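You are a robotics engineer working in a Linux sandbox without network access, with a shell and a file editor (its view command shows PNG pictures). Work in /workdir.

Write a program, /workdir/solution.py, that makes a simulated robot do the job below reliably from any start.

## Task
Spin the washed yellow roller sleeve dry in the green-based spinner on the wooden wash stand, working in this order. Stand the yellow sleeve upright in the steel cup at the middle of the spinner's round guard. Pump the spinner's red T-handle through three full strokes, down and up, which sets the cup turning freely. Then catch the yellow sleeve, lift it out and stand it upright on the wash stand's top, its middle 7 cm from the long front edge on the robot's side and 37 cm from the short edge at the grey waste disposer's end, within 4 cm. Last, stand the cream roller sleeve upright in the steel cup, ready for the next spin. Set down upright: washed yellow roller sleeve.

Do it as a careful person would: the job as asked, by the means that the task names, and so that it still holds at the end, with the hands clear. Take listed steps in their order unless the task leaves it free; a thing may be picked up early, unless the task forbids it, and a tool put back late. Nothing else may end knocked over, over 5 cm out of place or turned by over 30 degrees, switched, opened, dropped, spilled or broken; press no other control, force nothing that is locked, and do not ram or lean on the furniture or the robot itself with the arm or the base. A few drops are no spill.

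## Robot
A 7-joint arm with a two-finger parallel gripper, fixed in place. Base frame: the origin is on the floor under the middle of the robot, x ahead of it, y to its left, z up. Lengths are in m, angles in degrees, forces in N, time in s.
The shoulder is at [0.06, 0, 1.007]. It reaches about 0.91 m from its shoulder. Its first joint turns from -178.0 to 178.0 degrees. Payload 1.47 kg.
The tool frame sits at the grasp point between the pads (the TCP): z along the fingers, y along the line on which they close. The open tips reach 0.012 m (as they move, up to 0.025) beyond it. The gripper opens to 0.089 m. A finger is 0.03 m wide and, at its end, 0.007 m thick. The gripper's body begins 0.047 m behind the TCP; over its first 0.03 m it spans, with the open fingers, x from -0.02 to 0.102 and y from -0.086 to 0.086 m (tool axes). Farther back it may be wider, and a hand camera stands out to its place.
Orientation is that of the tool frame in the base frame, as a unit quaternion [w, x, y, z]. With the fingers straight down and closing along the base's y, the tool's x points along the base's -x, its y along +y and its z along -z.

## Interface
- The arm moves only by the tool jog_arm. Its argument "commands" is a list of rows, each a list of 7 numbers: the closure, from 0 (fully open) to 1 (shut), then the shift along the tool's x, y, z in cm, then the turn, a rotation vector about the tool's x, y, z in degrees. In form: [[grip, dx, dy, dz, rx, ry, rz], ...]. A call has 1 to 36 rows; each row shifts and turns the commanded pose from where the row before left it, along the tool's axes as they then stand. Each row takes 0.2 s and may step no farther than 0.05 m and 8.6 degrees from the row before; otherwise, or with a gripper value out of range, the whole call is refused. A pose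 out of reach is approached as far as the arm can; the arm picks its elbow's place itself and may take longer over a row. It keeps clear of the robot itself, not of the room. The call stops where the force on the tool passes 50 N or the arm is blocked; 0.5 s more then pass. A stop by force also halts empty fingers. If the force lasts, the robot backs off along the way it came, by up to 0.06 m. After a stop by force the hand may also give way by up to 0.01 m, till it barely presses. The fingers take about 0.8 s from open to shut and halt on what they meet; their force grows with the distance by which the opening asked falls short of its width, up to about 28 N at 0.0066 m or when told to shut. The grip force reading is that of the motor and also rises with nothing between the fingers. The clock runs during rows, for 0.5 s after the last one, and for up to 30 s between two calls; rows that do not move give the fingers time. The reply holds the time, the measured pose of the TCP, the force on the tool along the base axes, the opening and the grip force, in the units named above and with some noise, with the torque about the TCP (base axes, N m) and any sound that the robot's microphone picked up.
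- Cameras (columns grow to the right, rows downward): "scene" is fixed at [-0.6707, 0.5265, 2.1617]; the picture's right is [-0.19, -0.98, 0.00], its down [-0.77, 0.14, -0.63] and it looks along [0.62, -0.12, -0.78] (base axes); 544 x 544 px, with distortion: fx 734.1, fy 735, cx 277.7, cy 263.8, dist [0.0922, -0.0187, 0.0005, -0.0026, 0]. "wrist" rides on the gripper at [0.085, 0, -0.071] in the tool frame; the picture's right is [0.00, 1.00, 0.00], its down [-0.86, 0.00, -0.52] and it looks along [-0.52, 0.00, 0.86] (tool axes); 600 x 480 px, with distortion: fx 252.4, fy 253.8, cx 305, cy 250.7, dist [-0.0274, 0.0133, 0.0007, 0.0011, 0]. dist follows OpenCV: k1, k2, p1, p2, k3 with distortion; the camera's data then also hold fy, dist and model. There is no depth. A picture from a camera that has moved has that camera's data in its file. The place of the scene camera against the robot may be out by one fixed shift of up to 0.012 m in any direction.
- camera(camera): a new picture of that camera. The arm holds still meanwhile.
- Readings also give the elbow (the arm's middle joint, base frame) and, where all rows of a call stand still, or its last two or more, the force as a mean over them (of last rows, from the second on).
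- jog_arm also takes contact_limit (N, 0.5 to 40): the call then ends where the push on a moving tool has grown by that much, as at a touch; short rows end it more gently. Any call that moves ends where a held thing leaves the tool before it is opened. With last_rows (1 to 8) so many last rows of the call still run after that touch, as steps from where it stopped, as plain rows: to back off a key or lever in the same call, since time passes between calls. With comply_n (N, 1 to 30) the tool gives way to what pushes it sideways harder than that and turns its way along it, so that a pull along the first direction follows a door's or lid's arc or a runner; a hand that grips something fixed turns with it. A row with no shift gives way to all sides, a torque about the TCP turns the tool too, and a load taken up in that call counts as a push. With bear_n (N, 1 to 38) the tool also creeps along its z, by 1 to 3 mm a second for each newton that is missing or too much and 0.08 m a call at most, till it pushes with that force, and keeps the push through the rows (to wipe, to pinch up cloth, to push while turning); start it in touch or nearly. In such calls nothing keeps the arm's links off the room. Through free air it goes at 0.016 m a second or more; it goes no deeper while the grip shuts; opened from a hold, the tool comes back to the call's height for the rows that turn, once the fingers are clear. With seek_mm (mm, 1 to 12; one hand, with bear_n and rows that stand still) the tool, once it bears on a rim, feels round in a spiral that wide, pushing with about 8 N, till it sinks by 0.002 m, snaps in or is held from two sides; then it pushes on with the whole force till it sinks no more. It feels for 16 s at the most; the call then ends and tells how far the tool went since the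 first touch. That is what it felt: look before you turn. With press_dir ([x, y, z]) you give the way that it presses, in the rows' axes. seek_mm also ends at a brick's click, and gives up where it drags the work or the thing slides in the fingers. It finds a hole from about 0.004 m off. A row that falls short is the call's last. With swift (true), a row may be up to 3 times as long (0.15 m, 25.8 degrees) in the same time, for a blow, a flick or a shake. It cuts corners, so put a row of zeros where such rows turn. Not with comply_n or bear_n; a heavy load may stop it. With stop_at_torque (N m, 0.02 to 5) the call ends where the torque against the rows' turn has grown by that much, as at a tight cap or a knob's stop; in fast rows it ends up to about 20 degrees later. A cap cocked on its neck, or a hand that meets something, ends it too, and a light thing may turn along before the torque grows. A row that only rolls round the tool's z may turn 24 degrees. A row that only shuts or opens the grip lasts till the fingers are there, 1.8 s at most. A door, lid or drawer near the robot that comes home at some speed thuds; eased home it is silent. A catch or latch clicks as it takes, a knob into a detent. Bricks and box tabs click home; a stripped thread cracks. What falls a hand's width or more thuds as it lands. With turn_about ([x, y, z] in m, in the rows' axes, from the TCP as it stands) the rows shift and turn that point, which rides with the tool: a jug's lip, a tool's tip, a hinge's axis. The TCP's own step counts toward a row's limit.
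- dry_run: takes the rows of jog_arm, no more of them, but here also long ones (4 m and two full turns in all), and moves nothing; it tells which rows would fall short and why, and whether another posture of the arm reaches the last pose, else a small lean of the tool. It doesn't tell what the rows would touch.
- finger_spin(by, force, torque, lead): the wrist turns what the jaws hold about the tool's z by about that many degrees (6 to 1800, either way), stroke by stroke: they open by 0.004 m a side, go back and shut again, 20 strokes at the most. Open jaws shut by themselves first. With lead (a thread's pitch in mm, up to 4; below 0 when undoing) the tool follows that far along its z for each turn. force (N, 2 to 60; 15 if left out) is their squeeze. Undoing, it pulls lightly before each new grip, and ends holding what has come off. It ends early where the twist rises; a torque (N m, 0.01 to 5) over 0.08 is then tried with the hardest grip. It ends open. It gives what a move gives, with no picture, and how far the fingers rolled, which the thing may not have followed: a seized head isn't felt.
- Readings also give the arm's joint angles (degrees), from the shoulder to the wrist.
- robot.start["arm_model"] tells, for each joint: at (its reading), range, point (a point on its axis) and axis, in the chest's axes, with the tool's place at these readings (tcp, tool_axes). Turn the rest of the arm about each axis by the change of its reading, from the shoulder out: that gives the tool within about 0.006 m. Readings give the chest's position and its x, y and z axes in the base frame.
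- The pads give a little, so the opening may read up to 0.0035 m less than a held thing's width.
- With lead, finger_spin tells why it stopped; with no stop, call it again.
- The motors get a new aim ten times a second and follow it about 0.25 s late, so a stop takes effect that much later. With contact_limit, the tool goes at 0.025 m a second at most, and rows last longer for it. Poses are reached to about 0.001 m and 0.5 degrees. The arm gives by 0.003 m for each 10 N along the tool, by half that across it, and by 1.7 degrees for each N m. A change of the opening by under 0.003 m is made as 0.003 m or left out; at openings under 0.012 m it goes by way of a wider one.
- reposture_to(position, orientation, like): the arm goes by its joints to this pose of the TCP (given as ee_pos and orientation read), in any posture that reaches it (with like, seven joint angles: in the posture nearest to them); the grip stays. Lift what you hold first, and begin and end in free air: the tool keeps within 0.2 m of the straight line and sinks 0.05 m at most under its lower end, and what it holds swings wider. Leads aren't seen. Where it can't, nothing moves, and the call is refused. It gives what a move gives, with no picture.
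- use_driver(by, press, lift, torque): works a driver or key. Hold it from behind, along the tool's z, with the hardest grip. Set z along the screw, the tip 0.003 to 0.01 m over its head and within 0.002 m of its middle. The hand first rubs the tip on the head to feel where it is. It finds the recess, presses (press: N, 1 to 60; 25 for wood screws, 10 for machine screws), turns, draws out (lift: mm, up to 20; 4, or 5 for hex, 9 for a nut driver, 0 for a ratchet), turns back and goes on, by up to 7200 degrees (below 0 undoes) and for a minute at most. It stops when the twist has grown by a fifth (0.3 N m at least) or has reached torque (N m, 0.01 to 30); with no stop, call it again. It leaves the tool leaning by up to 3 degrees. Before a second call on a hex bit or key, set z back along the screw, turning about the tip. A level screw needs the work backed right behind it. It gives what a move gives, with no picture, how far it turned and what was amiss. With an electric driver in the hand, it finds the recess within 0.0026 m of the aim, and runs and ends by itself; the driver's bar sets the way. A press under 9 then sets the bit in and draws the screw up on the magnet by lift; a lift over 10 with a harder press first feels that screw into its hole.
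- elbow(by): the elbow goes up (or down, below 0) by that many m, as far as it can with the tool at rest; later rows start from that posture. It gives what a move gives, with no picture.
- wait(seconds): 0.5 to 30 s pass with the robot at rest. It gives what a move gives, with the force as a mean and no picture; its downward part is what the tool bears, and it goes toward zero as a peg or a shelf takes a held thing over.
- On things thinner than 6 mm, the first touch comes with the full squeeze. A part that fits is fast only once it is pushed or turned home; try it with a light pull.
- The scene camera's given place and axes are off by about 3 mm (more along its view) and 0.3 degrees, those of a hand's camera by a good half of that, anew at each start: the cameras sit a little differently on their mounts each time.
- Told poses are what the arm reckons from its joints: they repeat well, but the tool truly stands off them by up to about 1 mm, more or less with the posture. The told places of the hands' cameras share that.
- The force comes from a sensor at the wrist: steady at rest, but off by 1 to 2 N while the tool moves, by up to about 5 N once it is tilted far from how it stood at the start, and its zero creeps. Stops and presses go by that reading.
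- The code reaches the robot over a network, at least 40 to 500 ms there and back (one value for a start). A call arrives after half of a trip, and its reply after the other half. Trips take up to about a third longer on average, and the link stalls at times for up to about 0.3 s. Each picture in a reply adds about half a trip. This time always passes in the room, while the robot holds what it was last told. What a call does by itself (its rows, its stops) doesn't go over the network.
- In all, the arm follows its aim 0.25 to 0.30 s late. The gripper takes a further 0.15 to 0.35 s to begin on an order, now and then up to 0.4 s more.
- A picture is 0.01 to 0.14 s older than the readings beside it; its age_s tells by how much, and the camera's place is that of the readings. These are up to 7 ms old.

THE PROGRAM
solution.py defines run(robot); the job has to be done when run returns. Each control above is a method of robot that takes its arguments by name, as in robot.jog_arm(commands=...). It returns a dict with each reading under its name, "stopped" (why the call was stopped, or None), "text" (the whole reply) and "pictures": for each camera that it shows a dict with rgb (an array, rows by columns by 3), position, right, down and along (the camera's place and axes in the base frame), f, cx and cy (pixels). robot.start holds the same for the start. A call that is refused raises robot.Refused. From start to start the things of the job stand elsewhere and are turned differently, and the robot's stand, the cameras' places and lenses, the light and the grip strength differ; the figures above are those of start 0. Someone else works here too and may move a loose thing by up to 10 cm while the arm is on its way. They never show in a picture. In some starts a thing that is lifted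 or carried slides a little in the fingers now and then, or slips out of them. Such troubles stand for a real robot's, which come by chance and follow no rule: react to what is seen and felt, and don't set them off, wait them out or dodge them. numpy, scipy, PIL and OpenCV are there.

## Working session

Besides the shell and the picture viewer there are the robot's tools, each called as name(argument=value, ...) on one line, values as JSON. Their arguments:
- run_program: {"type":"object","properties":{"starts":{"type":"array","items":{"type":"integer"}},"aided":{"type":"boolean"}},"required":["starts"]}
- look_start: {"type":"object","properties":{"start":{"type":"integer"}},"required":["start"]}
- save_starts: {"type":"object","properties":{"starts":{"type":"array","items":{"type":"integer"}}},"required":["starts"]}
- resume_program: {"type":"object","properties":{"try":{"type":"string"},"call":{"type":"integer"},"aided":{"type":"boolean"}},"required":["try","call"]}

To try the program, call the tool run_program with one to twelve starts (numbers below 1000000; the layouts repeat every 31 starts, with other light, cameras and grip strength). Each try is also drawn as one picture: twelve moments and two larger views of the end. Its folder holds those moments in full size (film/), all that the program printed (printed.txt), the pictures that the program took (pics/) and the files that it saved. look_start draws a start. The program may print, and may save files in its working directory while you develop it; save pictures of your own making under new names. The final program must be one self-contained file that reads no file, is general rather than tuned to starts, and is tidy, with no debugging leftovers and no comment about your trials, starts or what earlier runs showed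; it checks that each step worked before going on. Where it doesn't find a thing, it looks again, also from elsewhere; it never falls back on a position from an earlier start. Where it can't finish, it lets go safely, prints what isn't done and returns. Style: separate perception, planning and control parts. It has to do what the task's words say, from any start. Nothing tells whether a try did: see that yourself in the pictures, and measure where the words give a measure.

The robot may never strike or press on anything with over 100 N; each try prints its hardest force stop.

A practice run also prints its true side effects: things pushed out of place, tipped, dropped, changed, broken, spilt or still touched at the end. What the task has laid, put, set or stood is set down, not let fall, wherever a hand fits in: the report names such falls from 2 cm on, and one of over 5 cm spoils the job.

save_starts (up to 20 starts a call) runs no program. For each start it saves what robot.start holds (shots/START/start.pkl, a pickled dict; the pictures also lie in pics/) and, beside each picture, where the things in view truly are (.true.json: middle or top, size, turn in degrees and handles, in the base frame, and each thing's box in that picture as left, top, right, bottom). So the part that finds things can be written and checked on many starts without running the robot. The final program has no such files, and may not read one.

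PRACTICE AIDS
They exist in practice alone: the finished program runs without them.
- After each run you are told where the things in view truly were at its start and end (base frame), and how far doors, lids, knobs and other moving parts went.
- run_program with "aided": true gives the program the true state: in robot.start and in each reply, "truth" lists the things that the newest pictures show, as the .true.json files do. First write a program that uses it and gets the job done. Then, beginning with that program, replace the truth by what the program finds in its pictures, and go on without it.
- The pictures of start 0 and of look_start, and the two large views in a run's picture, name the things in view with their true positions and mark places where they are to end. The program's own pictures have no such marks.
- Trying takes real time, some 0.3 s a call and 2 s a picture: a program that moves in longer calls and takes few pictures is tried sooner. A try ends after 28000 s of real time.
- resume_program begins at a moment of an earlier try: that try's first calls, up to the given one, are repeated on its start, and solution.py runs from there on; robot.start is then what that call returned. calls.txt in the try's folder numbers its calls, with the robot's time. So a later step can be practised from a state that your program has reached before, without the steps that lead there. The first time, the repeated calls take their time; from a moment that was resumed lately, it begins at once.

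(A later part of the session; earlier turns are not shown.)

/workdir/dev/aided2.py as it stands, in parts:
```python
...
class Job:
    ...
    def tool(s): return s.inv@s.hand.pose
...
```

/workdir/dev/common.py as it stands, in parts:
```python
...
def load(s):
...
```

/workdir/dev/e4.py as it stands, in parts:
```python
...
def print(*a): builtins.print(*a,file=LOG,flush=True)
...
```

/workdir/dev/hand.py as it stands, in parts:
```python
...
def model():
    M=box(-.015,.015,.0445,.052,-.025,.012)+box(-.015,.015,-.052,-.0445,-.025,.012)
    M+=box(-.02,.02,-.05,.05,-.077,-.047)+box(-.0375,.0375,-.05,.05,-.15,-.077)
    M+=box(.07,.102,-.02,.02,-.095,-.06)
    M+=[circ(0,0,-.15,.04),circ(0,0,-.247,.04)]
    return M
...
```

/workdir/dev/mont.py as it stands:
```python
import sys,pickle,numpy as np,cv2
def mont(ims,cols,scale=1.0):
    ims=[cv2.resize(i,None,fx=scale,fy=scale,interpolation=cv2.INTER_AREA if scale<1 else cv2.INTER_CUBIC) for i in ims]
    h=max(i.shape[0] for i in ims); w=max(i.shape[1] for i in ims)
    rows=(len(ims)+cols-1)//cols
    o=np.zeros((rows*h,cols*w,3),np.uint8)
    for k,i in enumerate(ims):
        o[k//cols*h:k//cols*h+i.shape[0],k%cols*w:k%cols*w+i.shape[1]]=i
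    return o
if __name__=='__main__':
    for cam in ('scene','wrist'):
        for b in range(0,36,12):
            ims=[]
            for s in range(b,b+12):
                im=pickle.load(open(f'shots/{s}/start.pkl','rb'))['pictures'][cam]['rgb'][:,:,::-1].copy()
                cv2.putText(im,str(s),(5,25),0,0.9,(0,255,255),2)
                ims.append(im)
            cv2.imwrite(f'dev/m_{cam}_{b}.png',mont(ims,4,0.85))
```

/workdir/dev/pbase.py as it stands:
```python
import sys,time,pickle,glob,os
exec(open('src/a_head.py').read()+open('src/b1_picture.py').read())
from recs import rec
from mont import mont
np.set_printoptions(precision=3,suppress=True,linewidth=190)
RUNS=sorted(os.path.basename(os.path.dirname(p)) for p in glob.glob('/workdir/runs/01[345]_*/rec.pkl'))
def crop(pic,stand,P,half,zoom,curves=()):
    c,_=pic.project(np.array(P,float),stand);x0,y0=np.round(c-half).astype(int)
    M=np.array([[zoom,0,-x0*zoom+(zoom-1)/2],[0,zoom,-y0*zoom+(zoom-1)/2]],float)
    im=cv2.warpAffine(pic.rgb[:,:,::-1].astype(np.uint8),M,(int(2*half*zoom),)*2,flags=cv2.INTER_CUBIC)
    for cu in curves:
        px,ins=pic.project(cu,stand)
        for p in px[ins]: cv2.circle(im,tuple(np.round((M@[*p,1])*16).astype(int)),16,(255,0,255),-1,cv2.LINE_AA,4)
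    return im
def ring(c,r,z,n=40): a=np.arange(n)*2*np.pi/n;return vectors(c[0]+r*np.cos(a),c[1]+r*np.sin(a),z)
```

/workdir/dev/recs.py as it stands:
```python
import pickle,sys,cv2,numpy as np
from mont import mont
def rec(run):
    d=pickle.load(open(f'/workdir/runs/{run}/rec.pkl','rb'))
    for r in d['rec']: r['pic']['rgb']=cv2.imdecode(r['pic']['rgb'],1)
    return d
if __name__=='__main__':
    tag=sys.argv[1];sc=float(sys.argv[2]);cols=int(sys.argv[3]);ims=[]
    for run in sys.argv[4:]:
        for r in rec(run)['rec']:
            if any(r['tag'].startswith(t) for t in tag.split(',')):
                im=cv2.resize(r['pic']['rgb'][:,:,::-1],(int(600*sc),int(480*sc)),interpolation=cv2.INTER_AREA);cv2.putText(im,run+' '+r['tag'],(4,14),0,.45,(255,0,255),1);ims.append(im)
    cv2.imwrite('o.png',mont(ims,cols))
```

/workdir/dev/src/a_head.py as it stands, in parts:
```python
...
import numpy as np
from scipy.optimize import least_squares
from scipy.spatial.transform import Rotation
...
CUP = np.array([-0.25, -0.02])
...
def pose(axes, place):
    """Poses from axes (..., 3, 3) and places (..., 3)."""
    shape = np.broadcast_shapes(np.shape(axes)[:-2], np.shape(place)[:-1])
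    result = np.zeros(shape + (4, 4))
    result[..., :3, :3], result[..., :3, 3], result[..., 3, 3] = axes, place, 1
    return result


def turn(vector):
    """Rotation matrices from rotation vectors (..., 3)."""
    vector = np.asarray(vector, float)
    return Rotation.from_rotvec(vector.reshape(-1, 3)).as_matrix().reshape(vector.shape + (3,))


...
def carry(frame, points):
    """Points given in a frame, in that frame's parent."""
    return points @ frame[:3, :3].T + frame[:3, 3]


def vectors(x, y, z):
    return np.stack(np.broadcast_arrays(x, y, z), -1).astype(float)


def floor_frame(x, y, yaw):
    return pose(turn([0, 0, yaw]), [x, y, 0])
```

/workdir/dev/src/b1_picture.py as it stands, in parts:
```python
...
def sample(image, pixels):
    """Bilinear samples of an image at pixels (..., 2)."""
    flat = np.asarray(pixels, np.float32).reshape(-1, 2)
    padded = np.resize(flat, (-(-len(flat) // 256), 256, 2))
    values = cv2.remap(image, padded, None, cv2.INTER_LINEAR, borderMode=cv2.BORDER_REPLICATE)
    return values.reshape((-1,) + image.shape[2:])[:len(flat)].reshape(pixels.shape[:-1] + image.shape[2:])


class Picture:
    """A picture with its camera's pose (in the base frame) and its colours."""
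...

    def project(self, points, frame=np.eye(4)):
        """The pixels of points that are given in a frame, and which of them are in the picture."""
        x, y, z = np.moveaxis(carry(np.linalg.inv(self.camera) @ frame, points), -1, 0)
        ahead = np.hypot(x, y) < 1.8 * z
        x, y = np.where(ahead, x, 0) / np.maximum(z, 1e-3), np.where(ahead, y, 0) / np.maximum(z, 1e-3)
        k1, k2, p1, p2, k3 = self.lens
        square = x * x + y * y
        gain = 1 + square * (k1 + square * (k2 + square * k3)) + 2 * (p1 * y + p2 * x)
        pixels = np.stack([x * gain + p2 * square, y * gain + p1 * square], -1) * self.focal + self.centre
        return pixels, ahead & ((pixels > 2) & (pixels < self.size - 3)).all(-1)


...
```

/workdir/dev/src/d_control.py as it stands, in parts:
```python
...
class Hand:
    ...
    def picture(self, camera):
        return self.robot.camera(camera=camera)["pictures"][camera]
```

View /workdir/dev/o.png

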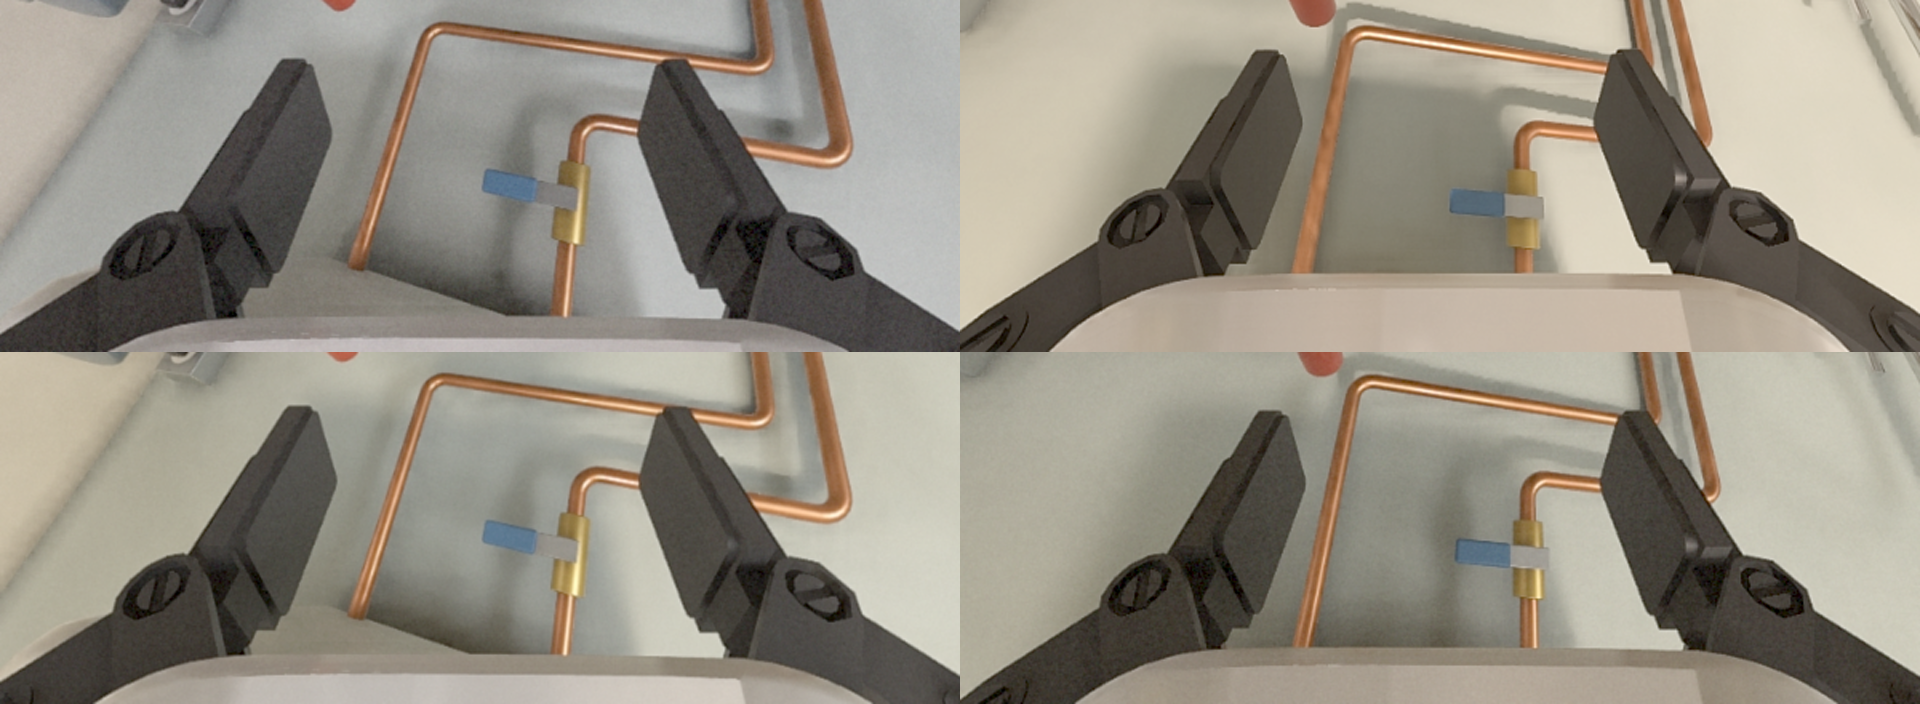

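```bash
cd /workdir/dev; python - <<'E'
exec(open('pbase.py').read())
from common import load
for run in RUNS[:8]:
    d=rec(run);C=[]
    for r in d['rec']:
        if r['cam']!='wrist': continue
        s=r['pic'];M=np.linalg.inv(r['tool'])@pose(np.array([s["right"], s["down"], s["along"]]).T, s["position"]);C.append([*M[:3,3]*1000,*np.degrees(Rotation.from_matrix(M[:3,:3]).as_rotvec())])
    C=np.array(C);print(run,len(C),C.mean(0),C.std(0))
    if run==RUNS[2]: print(C[:8])
print(r['pic']['position'],r['pic']['right'],r['tool'])
d,th,R,c=load(3);print(d['ee_pos'],d['orientation'],d['pictures']['wrist']['position'],d['pictures']['wrist']['right'],d['text'][:1500])
E
```

```text
013_start2 29 [ 85.672  -1.216 -70.047 -24.417 -24.376  87.602] [0.433 0.264 0.46  0.064 0.065 0.043]
013_start5 36 [ 85.231  -0.655 -69.668 -24.434 -24.362  87.509] [0.353 0.259 0.241 0.053 0.052 0.031]
014_start1 27 [ 85.246  -0.415 -69.894 -24.44  -24.358  87.509] [0.361 0.422 0.277 0.059 0.047 0.036]
[[ 84.33   -0.568 -70.688 -24.472 -24.439  87.545]
 [ 84.749  -0.26  -69.826 -24.466 -24.399  87.471]
 [ 84.348  -0.026 -69.909 -24.453 -24.385  87.504]
 [ 85.35   -0.553 -69.914 -24.428 -24.377  87.492]
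 [ 85.465  -0.55  -69.971 -24.478 -24.382  87.526]
 [ 85.108  -0.731 -69.981 -24.409 -24.362  87.52 ]
 [ 85.378  -0.642 -69.886 -24.437 -24.359  87.495]
 [ 85.227  -0.452 -69.859 -24.381 -24.337  87.463]]
014_start3 27 [ 85.291  -0.72  -70.12  -24.488 -24.397  87.59 ] [0.373 0.232 0.309 0.055 0.063 0.042]
014_start4 27 [ 85.11    0.047 -69.539 -24.395 -24.426  87.494] [0.384 0.38  0.204 0.057 0.077 0.047]
014_start6 16 [ 85.538  -1.031 -70.197 -24.433 -24.409  87.567] [0.26  0.178 0.282 0.048 0.081 0.035]
014_start7 27 [ 85.228   0.196 -69.708 -24.385 -24.469  87.578] [0.266 0.332 0.174 0.05  0.095 0.046]
014_start8 31 [ 85.363  -0.699 -70.031 -24.437 -24.511  87.603] [0.329 0.435 0.232 0.078 0.092 0.071]
[ 0.485 -0.05   1.136] [0.702 0.713 0.005] [[-0.301  0.7    0.647  0.557]
 [ 0.303  0.714 -0.631 -0.12 ]
 [-0.904  0.006 -0.427  1.183]
 [ 0.     0.     0.     1.   ]]
[0.3228, 0.0465, 1.2292] [-0.001, 0.0, 1.0, 0.0] [0.239 0.046 1.299] [-0.002  1.     0.002] clock: 0.0
ee_pos: [0.3228, 0.0465, 1.2292]
orientation: [-0.001, 0.0, 1.0, 0.0]
force: [0.0, 0.0, 0.0]
wrist_torque: [0.0, 0.0, 0.0]
finger_gap: 0.0888
finger_force: 0.1
joint angles: [44.5, -33.6, -18.2, 100.2, -10.7, 111.7, -154.9]
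elbow: [-0.0141, -0.096, 1.2788]
chest position: [-0.0001, -0.0001, 1.0069]
chest axes: [[1.0, 0.0, 0.0], [0.0, 1.0, 0.0], [0.0, 0.0, 1.0]]
```

```bash
cd /workdir/dev; python - <<'E'
exec(open('pbase.py').read())
d=rec('013_start5');r=[r for r in d['rec'] if r['tag']=='cup'][0];p=Picture(r['pic'])
im=r['pic']['rgb'][280:440,80:240,::-1];im=(255*(im/255.)**0.5).astype(np.uint8);im=cv2.resize(im,None,fx=6,fy=6,interpolation=cv2.INTER_CUBIC)
for k in range(0,160,10):
    cv2.line(im,(k*6+3,0),(k*6+3,12),(255,0,0),1);cv2.putText(im,str(80+k),(k*6-8,24),0,.4,(255,0,0),1);cv2.line(im,(0,k*6+3),(12,k*6+3),(255,0,0),1);cv2.putText(im,str(280+k),(14,k*6+7),0,.4,(255,0,0),1)
for x in(-.015,.015):
  for y in(-.0444,-.0514):
    px,_=p.project(np.array([[x,y,.012],[x,y,-.025]]),r['tool']);q=((px-[80,280])*6+2.5).astype(int);cv2.line(im,tuple(q[0]),tuple(q[1]),(255,0,255),1)
cv2.imwrite('o.png',im)
E
```

```text
(no output)
```

View /workdir/dev/o.png

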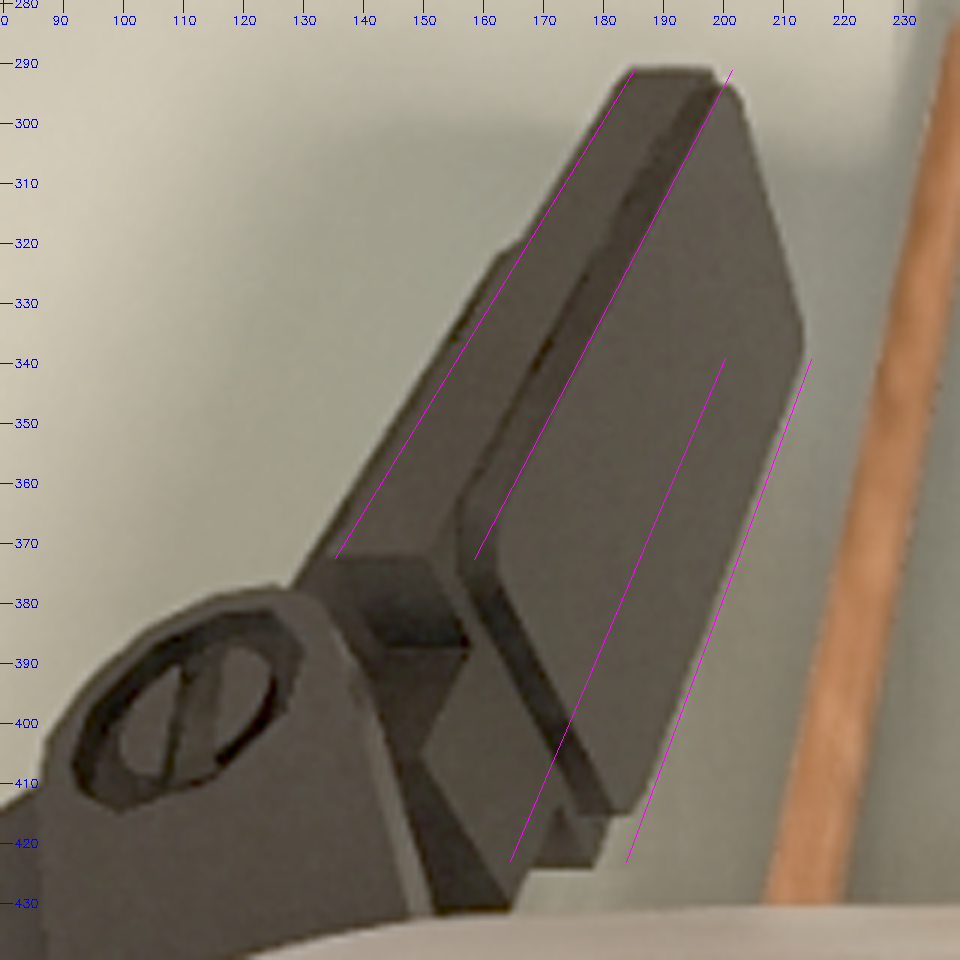

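```bash
cd /workdir/dev
cat > src/b2_fit.py <<'E'
class Line(NamedTuple):
    """A line that is expected in a picture, and how it looks there.

    An "edge" parts any two colours, a "ridge" is a thin bright line, and the other looks
    name the shade on the right of the line as one goes along it.
    """
    picture: Picture
    pixels: np.ndarray
    visible: np.ndarray
    look: str

    def pieces(self):
        """The middles, spans and unit normals of its straight pieces, and which can be seen."""
        spans = np.diff(self.pixels, axis=-2)
        normals = spans[..., ::-1] * [-1, 1] / (np.linalg.norm(spans, axis=-1, keepdims=True) + 1e-9)
        return self.pixels[..., 1:, :] - spans / 2, spans, normals, self.visible[..., 1:] & self.visible[..., :-1]

    def peaks(self, reach):
        """For each piece, the offsets along its normal of what looks like it, and their strengths."""
        middles, spans, normals, visible = self.pieces()
        offsets = np.arange(-reach - 3, reach + 3.1, 0.5)
        spots = (middles[:, None, None] + normals[:, None, None] * offsets[:, None, None]
                 + spans[:, None, None] * np.linspace(-0.4, 0.4, 5)[:, None])
        profiles = sample(self.picture.rgb, spots).mean(2)
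        profiles /= profiles[:, abs(offsets) < 4].mean((1, 2), keepdims=True) + 8
        if self.look == "ridge":
            answers = -gaussian_filter1d(profiles.mean(2), 2.4, 1, order=2) * 9
        else:
            steps = gaussian_filter1d(profiles, 1.4, 1, order=1) * 5
            answers = (np.linalg.norm(steps @ CONTRASTS, axis=2) if self.look == "edge"
                       else steps @ SHADES[self.look])
        before, at, after = answers[:, 4:-6], answers[:, 5:-5], answers[:, 6:-4]
        is_peak = (at > before) & (at >= after) & (at > 0) & visible[:, None]
        shifts = 0.25 * (after - before) / np.maximum(2 * at - before - after, 1e-9)
        return offsets[5:-5] + np.where(is_peak, shifts, 0), np.where(is_peak, at ** 2 / (at ** 2 + 0.1 ** 2), 0)


CONTRASTS = np.array([[0.33, 1.2, 0], [0.33, -1.2, 1], [0.33, 0, -1]])
SHADES = {"dark": np.array([-0.33, -0.33, -0.33]), "red": np.array([1, -0.7, -0.3]), "green": np.array([-1, 2, -1])}


def fit(model, spreads, slack):
    """The changes, within about their spreads, that lay a model's lines on the pictures.

    The model gives the lines for such changes; they begin up to slack pixels off. Also
    returned is, for each line, how many of its pieces are visible and how many were found.
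    """
    changes = np.zeros(len(spreads))
    for blur in np.geomspace(slack / 2, 0.6, 5):
        lines = model(changes)
        middles, _, normals, _ = (np.concatenate(part) for part in zip(*(line.pieces() for line in lines)))
        offsets, strengths = (np.concatenate(part) for part in zip(*(line.peaks(2 * blur + 2) for line in lines)))
        effects = np.column_stack([
            ((np.concatenate([line.pieces()[0] for line in model(changes + nudge)]) - middles) * normals).sum(1)
            for nudge in np.diag(spreads) / 100]) * 100
        step = np.zeros(len(spreads))
        for _ in range(8):
            odds = strengths * np.exp(-0.5 * ((offsets - (effects @ step)[:, None]) / blur) ** 2)
            trust = odds / (odds.sum(1, keepdims=True) + 0.15)
            found = trust.sum(1)
            step = np.linalg.solve(effects.T @ (effects * found[:, None]) + 2 * np.eye(len(step)),
                                   effects.T @ (trust * offsets).sum(1) - 2 * changes / spreads)
        changes = changes + step * spreads
    ends = np.cumsum([len(line.pixels) - 1 for line in lines])[:-1]
    return changes, np.array([(line.pieces()[3].sum(), (part > 0.5).sum())
                              for line, part in zip(lines, np.split(found, ends))])


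E
sed -i 's/^from scipy.optimize import least_squares/from scipy.ndimage import gaussian_filter1d/' src/a_head.py
python - <<'E'
s=open('src/b1_picture.py').read()
s=s.replace('''    def project(self, points, frame=np.eye(4)):
        """The pixels of points that are given in a frame, and which of them are in the picture."""
        x, y, z = np.moveaxis(carry(np.linalg.inv(self.camera) @ frame, points), -1, 0)
''','''    def project(self, points, camera=None):
        """The pixels of points, and which of them are in the picture, for a pose of its camera."""
        camera = self.camera if camera is None else camera
        x, y, z = np.moveaxis((points - camera[:3, 3]) @ camera[:3, :3], -1, 0)
''')
open('src/b1_picture.py','w').write(s)
s=open('pbase.py').read()
s=s.replace("open('src/b1_picture.py').read())","open('src/b1_picture.py').read()+open('src/b2_fit.py').read())")
s=s.replace("def crop(pic,stand,P,half,zoom,curves=()):","def crop(pic,cam,P,half,zoom,curves=()):").replace(",stand)",",cam)")
s+='''
def toolof(d): w,x,y,z=d['orientation'];return pose(Rotation.from_quat([x,y,z,w]).as_matrix(),d['ee_pos'])
def draw(pic,lines,zoom=2,box=None):
    im=cv2.resize(pic.rgb[:,:,::-1].astype(np.uint8),None,fx=zoom,fy=zoom,interpolation=cv2.INTER_CUBIC)
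    for l in lines:
        if l.picture is not pic: continue
        m,_,n,v=l.pieces()
        for p,q in zip(m[v],n[v]): cv2.circle(im,tuple(np.round(((p+.5)*zoom-.5)*16).astype(int)),20,{'edge':(255,0,255),'ridge':(255,0,0)}.get(l.look,(0,255,255)),-1,cv2.LINE_AA,4)
    return im
'''
open('pbase.py','w').write(s)
E
cat > cal_f.py <<'E'
exec(open('pbase.py').read())
from common import load
NOM=pose(turn(np.radians([-24.42,-24.40,87.56])),[.085,0,-.070])
# edges: start, end, direction of free offset
E=[((.015,.0528,-.024),(.015,.0528,-.005),(0,1,0),8),((.015,.0514,0),(.015,.0514,.011),(0,1,0),5),((.015,.0508,.012),(.015,.0464,.012),(0,0,1),3),
   ((.012,.0444,.0118),(-.012,.0444,.0118),(0,0,1),6),((-.0145,.0444,.008),(-.0145,.0444,-.019),(1,0,0),9)]
def fl(p,cam,off):
    L=[]
    for (a,b,n,k),o in zip(E,off):
        P=np.linspace(a,b,k+1)+o*np.array(n)
        for Q in (P*[1,-1,1],P[::-1]): L.append(Line(p,*p.project(Q,cam),'dark'))
    return L
mv=lambda c:pose(turn(c[3:6]),c[:3])
if __name__=='__main__':
  out=[]
  for s in range(100):
    d,th,R,c=load(s);p=Picture(d['pictures']['wrist'])
    ch,cnt=fit(lambda c:fl(p,NOM@mv(c),[0]*5),np.array([.002]*3+[.003]*3),14)
    B=NOM@mv(ch)
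    c2,cnt2=fit(lambda c:fl(p,B,c),np.array([.001]*5),3)
    told=np.linalg.inv(toolof(d))@p.camera
    out.append([*(B[:3,3]-NOM[:3,3])*1000,*np.degrees(ch[3:]),*c2*1000,cnt[:,1].sum()/cnt[:,0].sum(),*(told[:3,3]-NOM[:3,3])*1000])
  out=np.array(out);print(out[:12]);print(np.median(out,0));print(out.mean(0));print(out.std(0));print(np.sort(out[:,11])[:20]);print(np.corrcoef(out[:,:3].T,out[:,12:].T)[:3,3:])
E
export OMP_NUM_THREADS=1 OPENBLAS_NUM_THREADS=1; time python cal_f.py
```

```text
[[-0.718 -0.549  0.594 -0.012 -0.036 -0.016 -0.044  0.433 -0.156  0.148  0.058  0.903 -0.961  0.628 -0.133]
 [-1.212  0.393  1.929 -0.007 -0.011 -0.046 -0.025  0.612 -0.208  0.122 -0.039  0.839 -0.74   0.112 -0.268]
 [-1.111  1.125  3.459  0.009  0.043  0.01  -0.034  0.53  -0.249  0.119 -0.049  0.919 -0.8   -0.9   -0.   ]
 [ 1.516 -0.994  0.231  0.01  -0.032 -0.003  0.032  0.444 -0.326  0.309 -0.277  0.935 -0.66  -0.1    0.069]
 [-2.03   0.459  1.502 -0.026 -0.017  0.002 -0.073  0.599 -0.133  0.083  0.077  0.79  -1.04  -0.3   -0.168]
 [ 0.481  0.204 -1.89  -0.036  0.038  0.092  0.002  0.482 -0.234  0.29  -0.369  0.968 -1.141  0.268 -0.168]
 [-1.633 -1.226  3.39   0.022 -0.05  -0.01   0.017  0.64  -0.196  0.076 -0.011  0.839 -0.5   -0.7    0.4  ]
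 [ 1.082 -0.243  1.438  0.004 -0.036 -0.039 -0.039  0.325 -0.238  0.165 -0.281  0.855  0.7    0.5   -0.2  ]
 [-0.42  -1.724 -0.1   -0.033 -0.053  0.039 -0.078  0.37  -0.179  0.17  -0.048  1.     0.401 -0.529  0.   ]
 [ 1.093 -0.221  0.352 -0.01   0.035  0.09  -0.038  0.375 -0.287  0.217 -0.181  1.    -1.041  0.168 -0.268]
 [-0.423  0.013  0.139 -0.031 -0.018 -0.036 -0.056  0.445 -0.251  0.189 -0.126  0.984 -1.04  -0.26  -0.169]
 [ 0.673 -1.221 -2.201 -0.027  0.015  0.046 -0.027  0.848 -0.258  0.509 -1.182  0.452  1.098 -0.872  0.3  ]]
[-0.421  0.254  0.682 -0.016  0.004 -0.004 -0.031  0.445 -0.237  0.181 -0.118  0.919 -0.051 -0.232 -0.   ]
[-0.37   0.16   0.617 -0.014  0.001  0.    -0.026  0.464 -0.247  0.166 -0.116  0.899 -0.022 -0.116 -0.016]
[1.252 0.921 1.73  0.02  0.034 0.041 0.039 0.128 0.094 0.275 0.209 0.091 0.865 0.718 0.191]
[0.452 0.532 0.645 0.742 0.758 0.79  0.79  0.806 0.806 0.823 0.823 0.823 0.823 0.823 0.823 0.823 0.839 0.839 0.839 0.839]
[[ 0.241 -0.098 -0.022]
 [-0.125  0.127 -0.041]
 [-0.162 -0.018 -0.017]]
real	0m7.796s
user	0m7.654s
sys	0m0.112s
```

```bash
cd /workdir/dev; cat > cal_s.py <<'E'
exec(open('cal_f.py').read().split("if __name__")[0])
def arc(c,r,z,a0=0,a1=2*np.pi,n=36): a=np.linspace(a0,a1,n+1);return vectors(c[0]+r*np.cos(a),c[1]+r*np.sin(a),z)
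def line(p,cam,P,look,posts):
    px,vis=p.project(P,cam);u,v=np.moveaxis((px-p.centre)/p.focal,-1,0);u=abs(u)
    vis=vis&~((v>.62)|((v>.12)&(u>.33)&(u<.53+(v-.12)*.9)))
    eye=cam[:3,3];ray=P-eye
    for (x,y,z,r) in posts:
        t0=np.clip((z-eye[2])/np.minimum(ray[...,2],-1e-6),0,1)
        t=np.clip(((np.array([x,y])-eye[:2])*ray[...,:2]).sum(-1)/(ray[...,:2]**2).sum(-1),t0,1)
        vis&=(t0>=1)|(np.linalg.norm(eye[:2]+t[...,None]*ray[...,:2]-[x,y],axis=-1)>r)
    return Line(p,px,vis,look)
def sides(eye,r):
    d=np.hypot(eye[0],eye[1]);a=np.arctan2(eye[1],eye[0]);w=np.arccos(min(r/d,1));return a-w,a+w
D0=dict(gr=.0905,gz=1.04,cr=.0345,cz=1.022,hr=.012,hh=.045,hz=1.131,hx=-.1,fr=.089,fo=.092,fz=.94,ty=-.2,f0=0,f1=.00045,f2=-.00024,f3=.00018,f4=-.0001)
def stand_lines(p,cam,D,posts,use='gchft'):
    L=[];eye=cam[:3,3]
    if 'g' in use: L.append(line(p,cam,arc(CUP,D['gr'],D['gz'],n=48),'ridge',posts))
    if 'c' in use: L.append(line(p,cam,arc(CUP,D['cr'],D['cz'],n=24),'ridge',posts+[]))
    if 'h' in use:
        H=pose(np.array([[0,0,1],[1,0,0],[0,1,0.]]).T,[D['hx'],-.02,D['hz']]) # local z = stand y
        e=carry(np.linalg.inv(H),eye);a,b=sides(e,D['hr']);r=D['hr'];h=D['hh']
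        P=np.vstack([vectors(r*np.cos(a),r*np.sin(a),np.linspace(h,-h,9)[:-1]),
                     (arc((0,0),r,-h,a,b-2*np.pi,4) if e[2]<-h else arc((0,0),r,-h,a,b,4))[:-1],
                     vectors(r*np.cos(b),r*np.sin(b),np.linspace(-h,h,9)[:-1]),
                     (arc((0,0),r,h,b,a+2*np.pi,4) if e[2]>h else arc((0,0),r,h,b,a,4))])
        L.append(line(p,cam,carry(H,P[::-1]),'red',posts))
    if 'f' in use:
        a,b=sides(eye[:2]-CUP,D['fo'])
        L.append(line(p,cam,arc(CUP,D['fo'],D['fz'],a,b,16),'green',posts))
    if 't' in use: L.append(line(p,cam,vectors(np.linspace(-.39,.39,40),D['ty'],.9),'edge',posts))
    return L
def getrun(run,tags=('over','cup','over2')):
    d=rec(run);inv=np.linalg.inv(d['stand']);out=[]
    for r in d['rec']:
        if r['tag'] in tags and r['cam']=='wrist' and r['tag'] not in [o.tag for o in out]:
            p=Picture(r['pic']);p.tool=inv@r['tool'];p.told=inv@p.camera;p.tag=r['tag'];p.truth={k:carry(inv,np.array(v['centre'])) for k,v in r['truth'].items() if 'sleeve' in k};out.append(p)
    T={}
    for p in out[::-1]: T.update(p.truth)
    return out,T
if __name__=='__main__':
  out=[];K=list(D0)
  for run in RUNS:
    P,T=getrun(run);posts=[(t[0],t[1],1.131,.03) for t in T.values()]
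    def model(c):
        D={k:D0[k]+x for k,x in zip(K,c[6:])} if len(c)>6 else D0;M=NOM@mv(c)
        return [l for p in P for l in stand_lines(p,p.tool@M,D,posts)+fl(p,M,[D['f%d'%k] for k in range(5)])]
    c0,cnt=fit(model,np.array([.002]*3+[.003]*3),12)
    c0=np.append(c0,np.zeros(len(K)))
    ch,cnt=fit(lambda c:model(c+c0),np.array([.001]*3+[.002]*3+[.003]*(len(K)-5)+[.0002]*5),6);ch+=c0
    out.append(ch*1000);cnt=cnt.reshape(len(P),-1,2).sum(0);print(run,(ch*1000).round(1),(cnt[:5,1]/cnt[:5,0]).round(2))
    if run==sys.argv[1]: cv2.imwrite('o.png',mont([draw(p,model(ch))[:620] for p in P[:2]],1))
  out=np.array(out);print(K);print(np.median(out,0).round(1));print(out.std(0).round(1))
E
export OMP_NUM_THREADS=1 OPENBLAS_NUM_THREADS=1; time python cal_s.py 014_start3
```

```text
013_start2 [ 1.3 -1.   3.6 -1.1  0.4  1.8 -0.8 -1.5  3.3  1.9  0.4 -4.6 -1.4  0.1  0.  -0.6  1.   0.4 -0.   0.1 -0.  -0.   0. ] [0.96 0.86 1.   0.9  0.92]
013_start5 [ 0.2  0.3 -2.  -3.5  2.2  3.8 -1.1 -1.6  1.4 -1.9  0.5 -4.2 -1.6 -0.3  0.  -0.6  1.1  0.7  0.1  0.1 -0.   0.  -0. ] [0.99 0.83 1.   0.92 1.  ]
014_start1 [ 0.1 -0.2  2.3 -3.   2.3 -1.7 -1.   0.5  3.5  3.4  0.5 -4.8 -0.1  0.1  0.  -0.8  2.9  1.1 -0.   0.1 -0.  -0.   0. ] [0.9  0.72 1.   0.98 0.93]
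014_start3 [-0.6 -2.3 -0.5 -7.2 -4.  -0.1 -1.4 -1.   1.5 -1.   0.5 -4.  -1.1 -1.   0.  -1.2  0.7  1.   0.2  0.  -0.   0.  -0. ] [1.   0.82 1.   0.87 1.  ]
014_start4 [ 0.7  0.7  2.2 -3.8 -2.4  1.  -0.9 -1.9  1.5 -2.4  0.5 -4.7 -1.7  0.4  0.  -0.5 -0.2 -0.3 -0.1  0.  -0.  -0.1  0.1] [0.98 0.89 0.98 0.88 0.92]
014_start6 [-1.2 -0.5  3.8 -1.2 -0.6  0.3 -0.7 -1.9  3.5  1.4  0.5 -4.7 -1.5  0.   0.  -0.6  1.   0.3 -0.   0.1 -0.  -0.   0. ] [0.93 0.81 1.   0.97 0.95]
014_start7 [-0.4 -1.7  0.5  1.5  2.6  2.7 -1.1 -1.1  1.4 -0.9  0.9 -5.1 -1.8 -0.6  0.   0.2  0.4  0.5  0.  -0.  -0.   0.   0. ] [0.97 0.86 1.   0.85 0.74]
014_start8 [-1.6  0.6 -0.1  1.4 -0.5  3.7 -0.7 -2.4  1.5 -4.   0.6 -4.7 -2.1  0.   0.  -0.2 -1.1 -0.1 -0.   0.   0.  -0.   0.1] [1.   0.89 1.   0.97 0.9 ]
015_start10 [-0.2  0.4  0.2  0.8  0.5 -3.3 -1.  -2.4  3.6  0.2  0.4 -4.8 -1.9 -0.2  0.   0.  -0.1 -0.6 -0.   0.1  0.  -0.   0. ] [0.96 0.81 1.   0.88 0.96]
015_start11 [ 1.1  1.3  3.6 -2.   2.6 -2.2 -1.  -1.1  3.7  2.   0.2 -4.6 -1.  -0.1  0.  -0.6  0.8 -0.  -0.2  0.1  0.  -0.1  0.1] [0.86 0.84 1.   0.98 0.76]
015_start12 [ 0.6 -0.3  1.8  3.2 -2.5  3.5 -0.8 -1.8  1.5 -2.   0.6 -4.  -1.1 -0.4  0.  -1.2 -0.5  0.3  0.   0.1 -0.1 -0.  -0. ] [0.94 0.81 1.   0.9  1.  ]
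015_start13 [ 1.9 -1.2  0.4 -1.9  1.  -3.1 -1.2 -1.   3.2  2.1  0.4 -4.7 -0.8 -0.2  0.  -0.9  0.9  0.9  0.1  0.  -0.  -0.   0. ] [0.97 0.77 1.   1.   0.91]
015_start14 [ 0.1 -2.8  0.6  0.2  6.1  0.2 -1.2 -1.6  4.   1.3  0.2 -4.7 -1.4 -0.2  0.  -0.5  0.7  0.4  0.1 -0.1 -0.   0.   0. ] [0.98 0.9  1.   1.   0.96]
015_start15 [ 0.4  0.   2.2 -4.2  0.3 -2.7 -0.9 -1.4  1.5 -3.4  0.7 -4.9 -1.6 -0.2  0.  -0.   0.6  0.  -0.1  0.  -0.  -0.1  0. ] [1.   0.85 1.   0.92 0.86]
015_start16 [-1.3 -2.3 -0.2  5.6 -3.4 -0.5 -1.  -1.2  3.5  2.2  0.4 -4.9 -1.4 -0.1  0.  -1.2 -0.1  0.2  0.1  0.1 -0.  -0.   0. ] [0.9  0.92 1.   0.9  0.95]
015_start28 [ 2.1 -2.  -1.4 -1.3  3.6 -1.2 -0.9 -1.2  1.4 -1.5  0.5 -4.6 -1.3 -0.3  0.  -0.9  1.3  0.6  0.1 -0.  -0.1 -0.  -0. ] [0.93 0.83 0.99 0.92 0.98]
015_start8 [-1.6  0.4 -0.  -0.6 -0.5  3.  -0.6 -2.9  1.6 -4.3  0.6 -4.7 -2.5  0.2  0.   0.2 -0.4 -0.4  0.   0.   0.   0.   0.1] [1.   0.93 1.   0.92 0.97]
015_start9 [-0.1 -1.2 -0.5 -0.8 -0.   2.8 -1.2 -1.4  3.5  1.5  0.4 -5.  -1.5 -0.4  0.  -0.6  0.7  0.7  0.1  0.  -0.  -0.   0. ] [0.99 0.76 1.   1.   0.97]
['gr', 'gz', 'cr', 'cz', 'hr', 'hh', 'hz', 'hx', 'fr', 'fo', 'fz', 'ty', 'f0', 'f1', 'f2', 'f3', 'f4']
[ 0.1 -0.4  0.5 -1.2  0.3  0.2 -1.  -1.5  2.4 -0.4  0.5 -4.7 -1.5 -0.2  0.  -0.6  0.7  0.3  0.   0.  -0.  -0.   0. ]
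[1.1 1.2 1.7 2.8 2.5 2.4 0.2 0.7 1.  2.3 0.2 0.3 0.5 0.3 0.  0.4 0.9 0.5 0.1 0.  0.  0.  0. ]
real	0m19.105s
user	0m18.485s
sys	0m0.228s
```

View /workdir/dev/o.png

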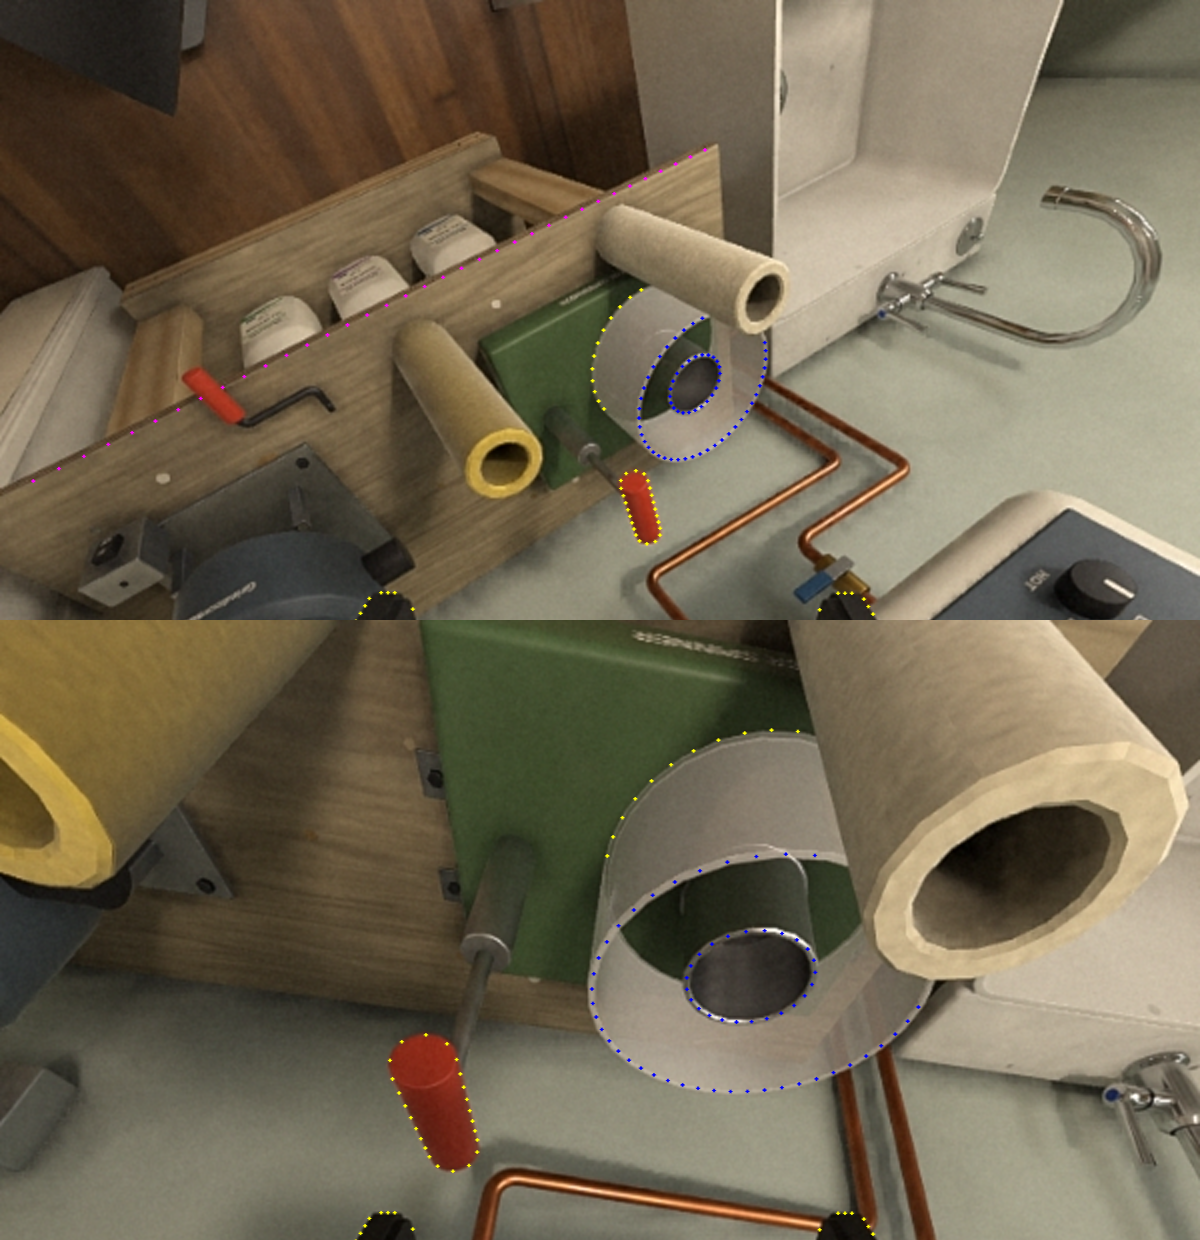

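```bash
cd /workdir/dev; cat > cal_s2.py <<'E'
exec(open('cal_s.py').read().split("if __name__")[0])
D0.update(gr=.0895,gz=1.0385,hr=.0125,hh=.0403,hz=1.1295,fo=.0914,fz=.9407,ty=-.1997)
DATA=[getrun(r) for r in RUNS]
def about(c): return floor_frame(*(CUP+c[:2]),c[2])@floor_frame(*-CUP,0)
rng=np.random.default_rng(0)
for use,base,fing in (('ghft','tool',1),('ghft','told',1),('ghf','tool',1),('gh','tool',1),('ghft','tool',0),('ghft','told',0)):
  out=[]
  for P,T in DATA:
    posts=[(t[0],t[1],1.131,.03) for t in T.values()];e0=rng.normal(0,[.003,.003,.01])
    def model(c):
        M=mv(c);S=np.linalg.inv(about(c[6:]+e0))
        return [l for p in P for l in stand_lines(p,S@(p.tool@NOM if base=='tool' else p.told)@M,D0,posts,use)+(fl(p,NOM@M,[D0['f%d'%k] for k in range(5)]) if fing else [])]
    ch,cnt=fit(model,np.array([.002]*3+[.003]*3+[.02,.02,.05]),14)
    ch[6:]+=e0;out.append(ch*1000)
  out=np.array(out);print(use,base,fing,out.mean(0).round(2),out.std(0).round(2),np.hypot(out[:,6],out[:,7]).max().round(2))
  if use=='ghft' and fing and base=='tool': print(out[:,6:].T.round(1))
E
export OMP_NUM_THREADS=1 OPENBLAS_NUM_THREADS=1; time python cal_s2.py
```

```text
Traceback (most recent call last):
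  File "/workdir/dev/cal_s2.py", line 1, in <module>
    exec(open('cal_s.py').read().split("if __name__")[0])
    ~~~~^^^^^^^^^^^^^^^^^^^^^^^^^^^^^^^^^^^^^^^^^^^^^^^^^
  File "<string>", line 1
    exec(open('cal_f.py').read().split("
                                       ^
SyntaxError: unterminated string literal (detected at line 1)

real	0m0.035s
user	0m0.028s
sys	0m0.005s
```

```bash
cd /workdir/dev; sed -i 's/split("if __name__")/split("\\nif __name__")/' cal_s2.py; export OMP_NUM_THREADS=1 OPENBLAS_NUM_THREADS=1; time python cal_s2.py
```

```text
ghft tool 1 [ 0.07 -0.68  0.97 -1.38  0.56  0.42 -0.03  0.19 -0.34] [1.19 1.15 1.67 2.21 1.93 2.01 0.54 0.63 2.69] 1.58
[[ 0.1 -0.2  0.8 -1.3  0.4  0.6 -0.7 -0.3 -0.7  0.5 -0.2  0.8  0.5 -0.1 -0.  -0.2  0.  -0.4]
 [-0.3  0.3  1.2  0.  -0.2  0.5 -0.  -0.9  0.1  0.  -0.   0.5  0.1  0.1  1.6  0.7 -1.1  0.8]
 [ 2.3  2.9 -5.4  0.3 -1.1  0.4  0.6  3.1  3.4 -4.8  0.7 -1.   0.5 -1.3  0.6 -2.1  0.6 -5.9]]
ghft told 1 [ 0.04 -0.72  1.   -1.86  0.77  0.34  0.29  0.41 -0.3 ] [1.18 1.17 1.66 1.9  1.66 1.91 0.82 0.73 2.58] 2.19
ghf tool 1 [ 0.09 -0.69  0.98 -1.52  0.4   0.42  0.05  0.28 -0.04] [1.18 1.14 1.67 2.15 1.88 1.89 0.58 0.69 1.94] 2.01
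gh tool 1 [ 0.1  -0.7   0.98 -1.54  0.29  0.36  0.1   0.34 -0.21] [1.17 1.15 1.66 2.13 1.93 1.8  0.65 0.81 2.33] 2.46
ghft tool 0 [ 0.46 -0.74  0.26 -1.22  0.4   0.08 -0.3  -0.56  0.42] [1.32 1.57 1.42 1.82 1.61 1.93 1.11 1.65 2.63] 4.35
ghft told 0 [ 0.52 -0.67  0.51 -1.5   0.65  0.16 -0.07 -0.09  0.15] [1.07 1.32 1.34 1.57 1.41 1.79 0.93 1.43 2.23] 4.22
real	0m27.410s
user	0m26.446s
sys	0m0.575s
```

```bash
cd /workdir/dev; cat > cal_v.py <<'E'
exec(open('cal_s2.py').read().split("\nrng=")[0])
N={'yellow':'washed roller sleeve','cream':'roller sleeve'}
def calib(P,T):
    posts=[(t[0],t[1],1.131,.03) for t in T.values()]
    def model(c):
        M=mv(c);S=np.linalg.inv(about(c[6:]))
        return [l for p in P for l in stand_lines(p,S@p.tool@NOM@M,D0,posts,'ghft')+fl(p,NOM@M,[D0['f%d'%k] for k in range(5)])]
    ch,cnt=fit(model,np.array([.002]*3+[.003]*3+[.02,.02,.05]),14);return NOM@mv(ch),ch
def sleeve_lines(p,cam,xy,z0,R,B,H,posts):
    eye=cam[:3,3];a,b=sides(eye[:2]-xy,R);L=[]
    for t in (a,b): L.append(line(p,cam,vectors(xy[0]+R*np.cos(t),xy[1]+R*np.sin(t),np.linspace(z0+.002,z0+H-.002,25)),'edge',posts))
    L.append(line(p,cam,arc(xy,R,z0+H,a,b,12),'edge',posts))
    L.append(line(p,cam,arc(xy,R,z0,a,b,10),'edge',posts))
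    if eye[2]>z0+H+.02: L+= [line(p,cam,arc(xy,R,z0+H,b,a+2*np.pi,12),'edge',posts),line(p,cam,arc(xy,B,z0+H,n=16),'edge',posts)]
    return L
if __name__=='__main__':
  out={};ims=[]
  for run,(P,T) in zip(RUNS,DATA):
    M,ch=calib(P,T)
    for n in N:
      posts=[(t[0],t[1],1.131,.03) for k,t in T.items() if k!=N[n]]
      Q,T2=getrun(run,('before '+n,'at '+n))
      for name,pics in (('survey',P),('before',Q[:1]),('at',Q[1:]),('both',Q),('all',P+Q)):
        if not Q: continue
        xy=T2[N[n]][:2]
        if np.linalg.norm(xy-T[N[n]][:2])>.002: continue
        mod=lambda c:[l for p in pics for l in sleeve_lines(p,p.tool@M,xy+c[:2],.9,.027+c[2],.019+c[3],.228+c[4],posts)]
        sp=[.004,.004,.002,.002,.002] if name in('survey','all') else [.004,.004,1e-6,1e-6,1e-6]
        c,cnt=fit(mod,np.array(sp),8)
        out.setdefault((n,name),[]).append([*c*1000,cnt[:,1].sum()/cnt[:,0].sum()])
        if name=='all' and run==sys.argv[1] and n=='cream': ims=[draw(p,mod(c),1.5)[:700] for p in (pics[0],pics[2],pics[3],pics[4])]
  for k,v in out.items(): v=np.array(v);print(k,len(v),v.mean(0).round(2),v.std(0).round(2),abs(v).max(0).round(1))
  cv2.imwrite('o.png',mont(ims,2))
E
export OMP_NUM_THREADS=1 OPENBLAS_NUM_THREADS=1; time python cal_v.py 015_start11
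```

```text
('yellow', 'survey') 18 [-0.04  0.71  3.24 -0.26 -2.48  0.93] [0.72 0.68 0.14 0.16 0.34 0.03] [1.4 2.5 3.5 0.7 2.9 1. ]
('yellow', 'before') 18 [-2.12 -8.84  0.    0.   -0.    0.73] [6.8  6.38 0.   0.   0.   0.13] [15.6 16.3  0.   0.   0.   1. ]
('yellow', 'at') 18 [-2.13 -8.77  0.    0.   -0.    0.97] [4.57 1.84 0.   0.   0.   0.04] [ 9.6 10.8  0.   0.   0.   1. ]
('yellow', 'both') 18 [-2.26 -8.72  0.    0.   -0.    0.58] [4.24 2.13 0.   0.   0.   0.11] [ 8.5 10.8  0.   0.   0.   0.8]
('yellow', 'all') 18 [ 0.43  0.84  3.25 -0.26 -2.65  0.92] [0.82 0.73 0.17 0.16 0.33 0.03] [2.6 2.3 3.6 0.8 3.4 1. ]
('cream', 'survey') 16 [ 0.08  0.67  2.85 -0.15 -2.73  0.91] [0.48 0.82 0.17 0.14 0.52 0.06] [1.1 2.9 3.2 0.4 3.9 1. ]
('cream', 'before') 16 [  2.56 -11.79   0.     0.    -0.     0.75] [3.17 6.17 0.   0.   0.   0.1 ] [ 9.1 17.9  0.   0.   0.   0.9]
('cream', 'at') 16 [ 2.28 -8.03  0.    0.   -0.    0.97] [2.02 0.85 0.   0.   0.   0.03] [5.9 9.4 0.  0.  0.  1. ]
('cream', 'both') 16 [ 2.31 -8.1   0.    0.   -0.    0.52] [2.04 0.85 0.   0.   0.   0.1 ] [6.  9.4 0.  0.  0.  0.7]
('cream', 'all') 16 [-0.17  0.6   2.75 -0.14 -2.55  0.89] [0.33 0.89 0.19 0.18 0.75 0.05] [0.6 3.4 3.3 0.4 4.7 1. ]
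real	0m24.481s
user	0m23.811s
sys	0m0.629s
```

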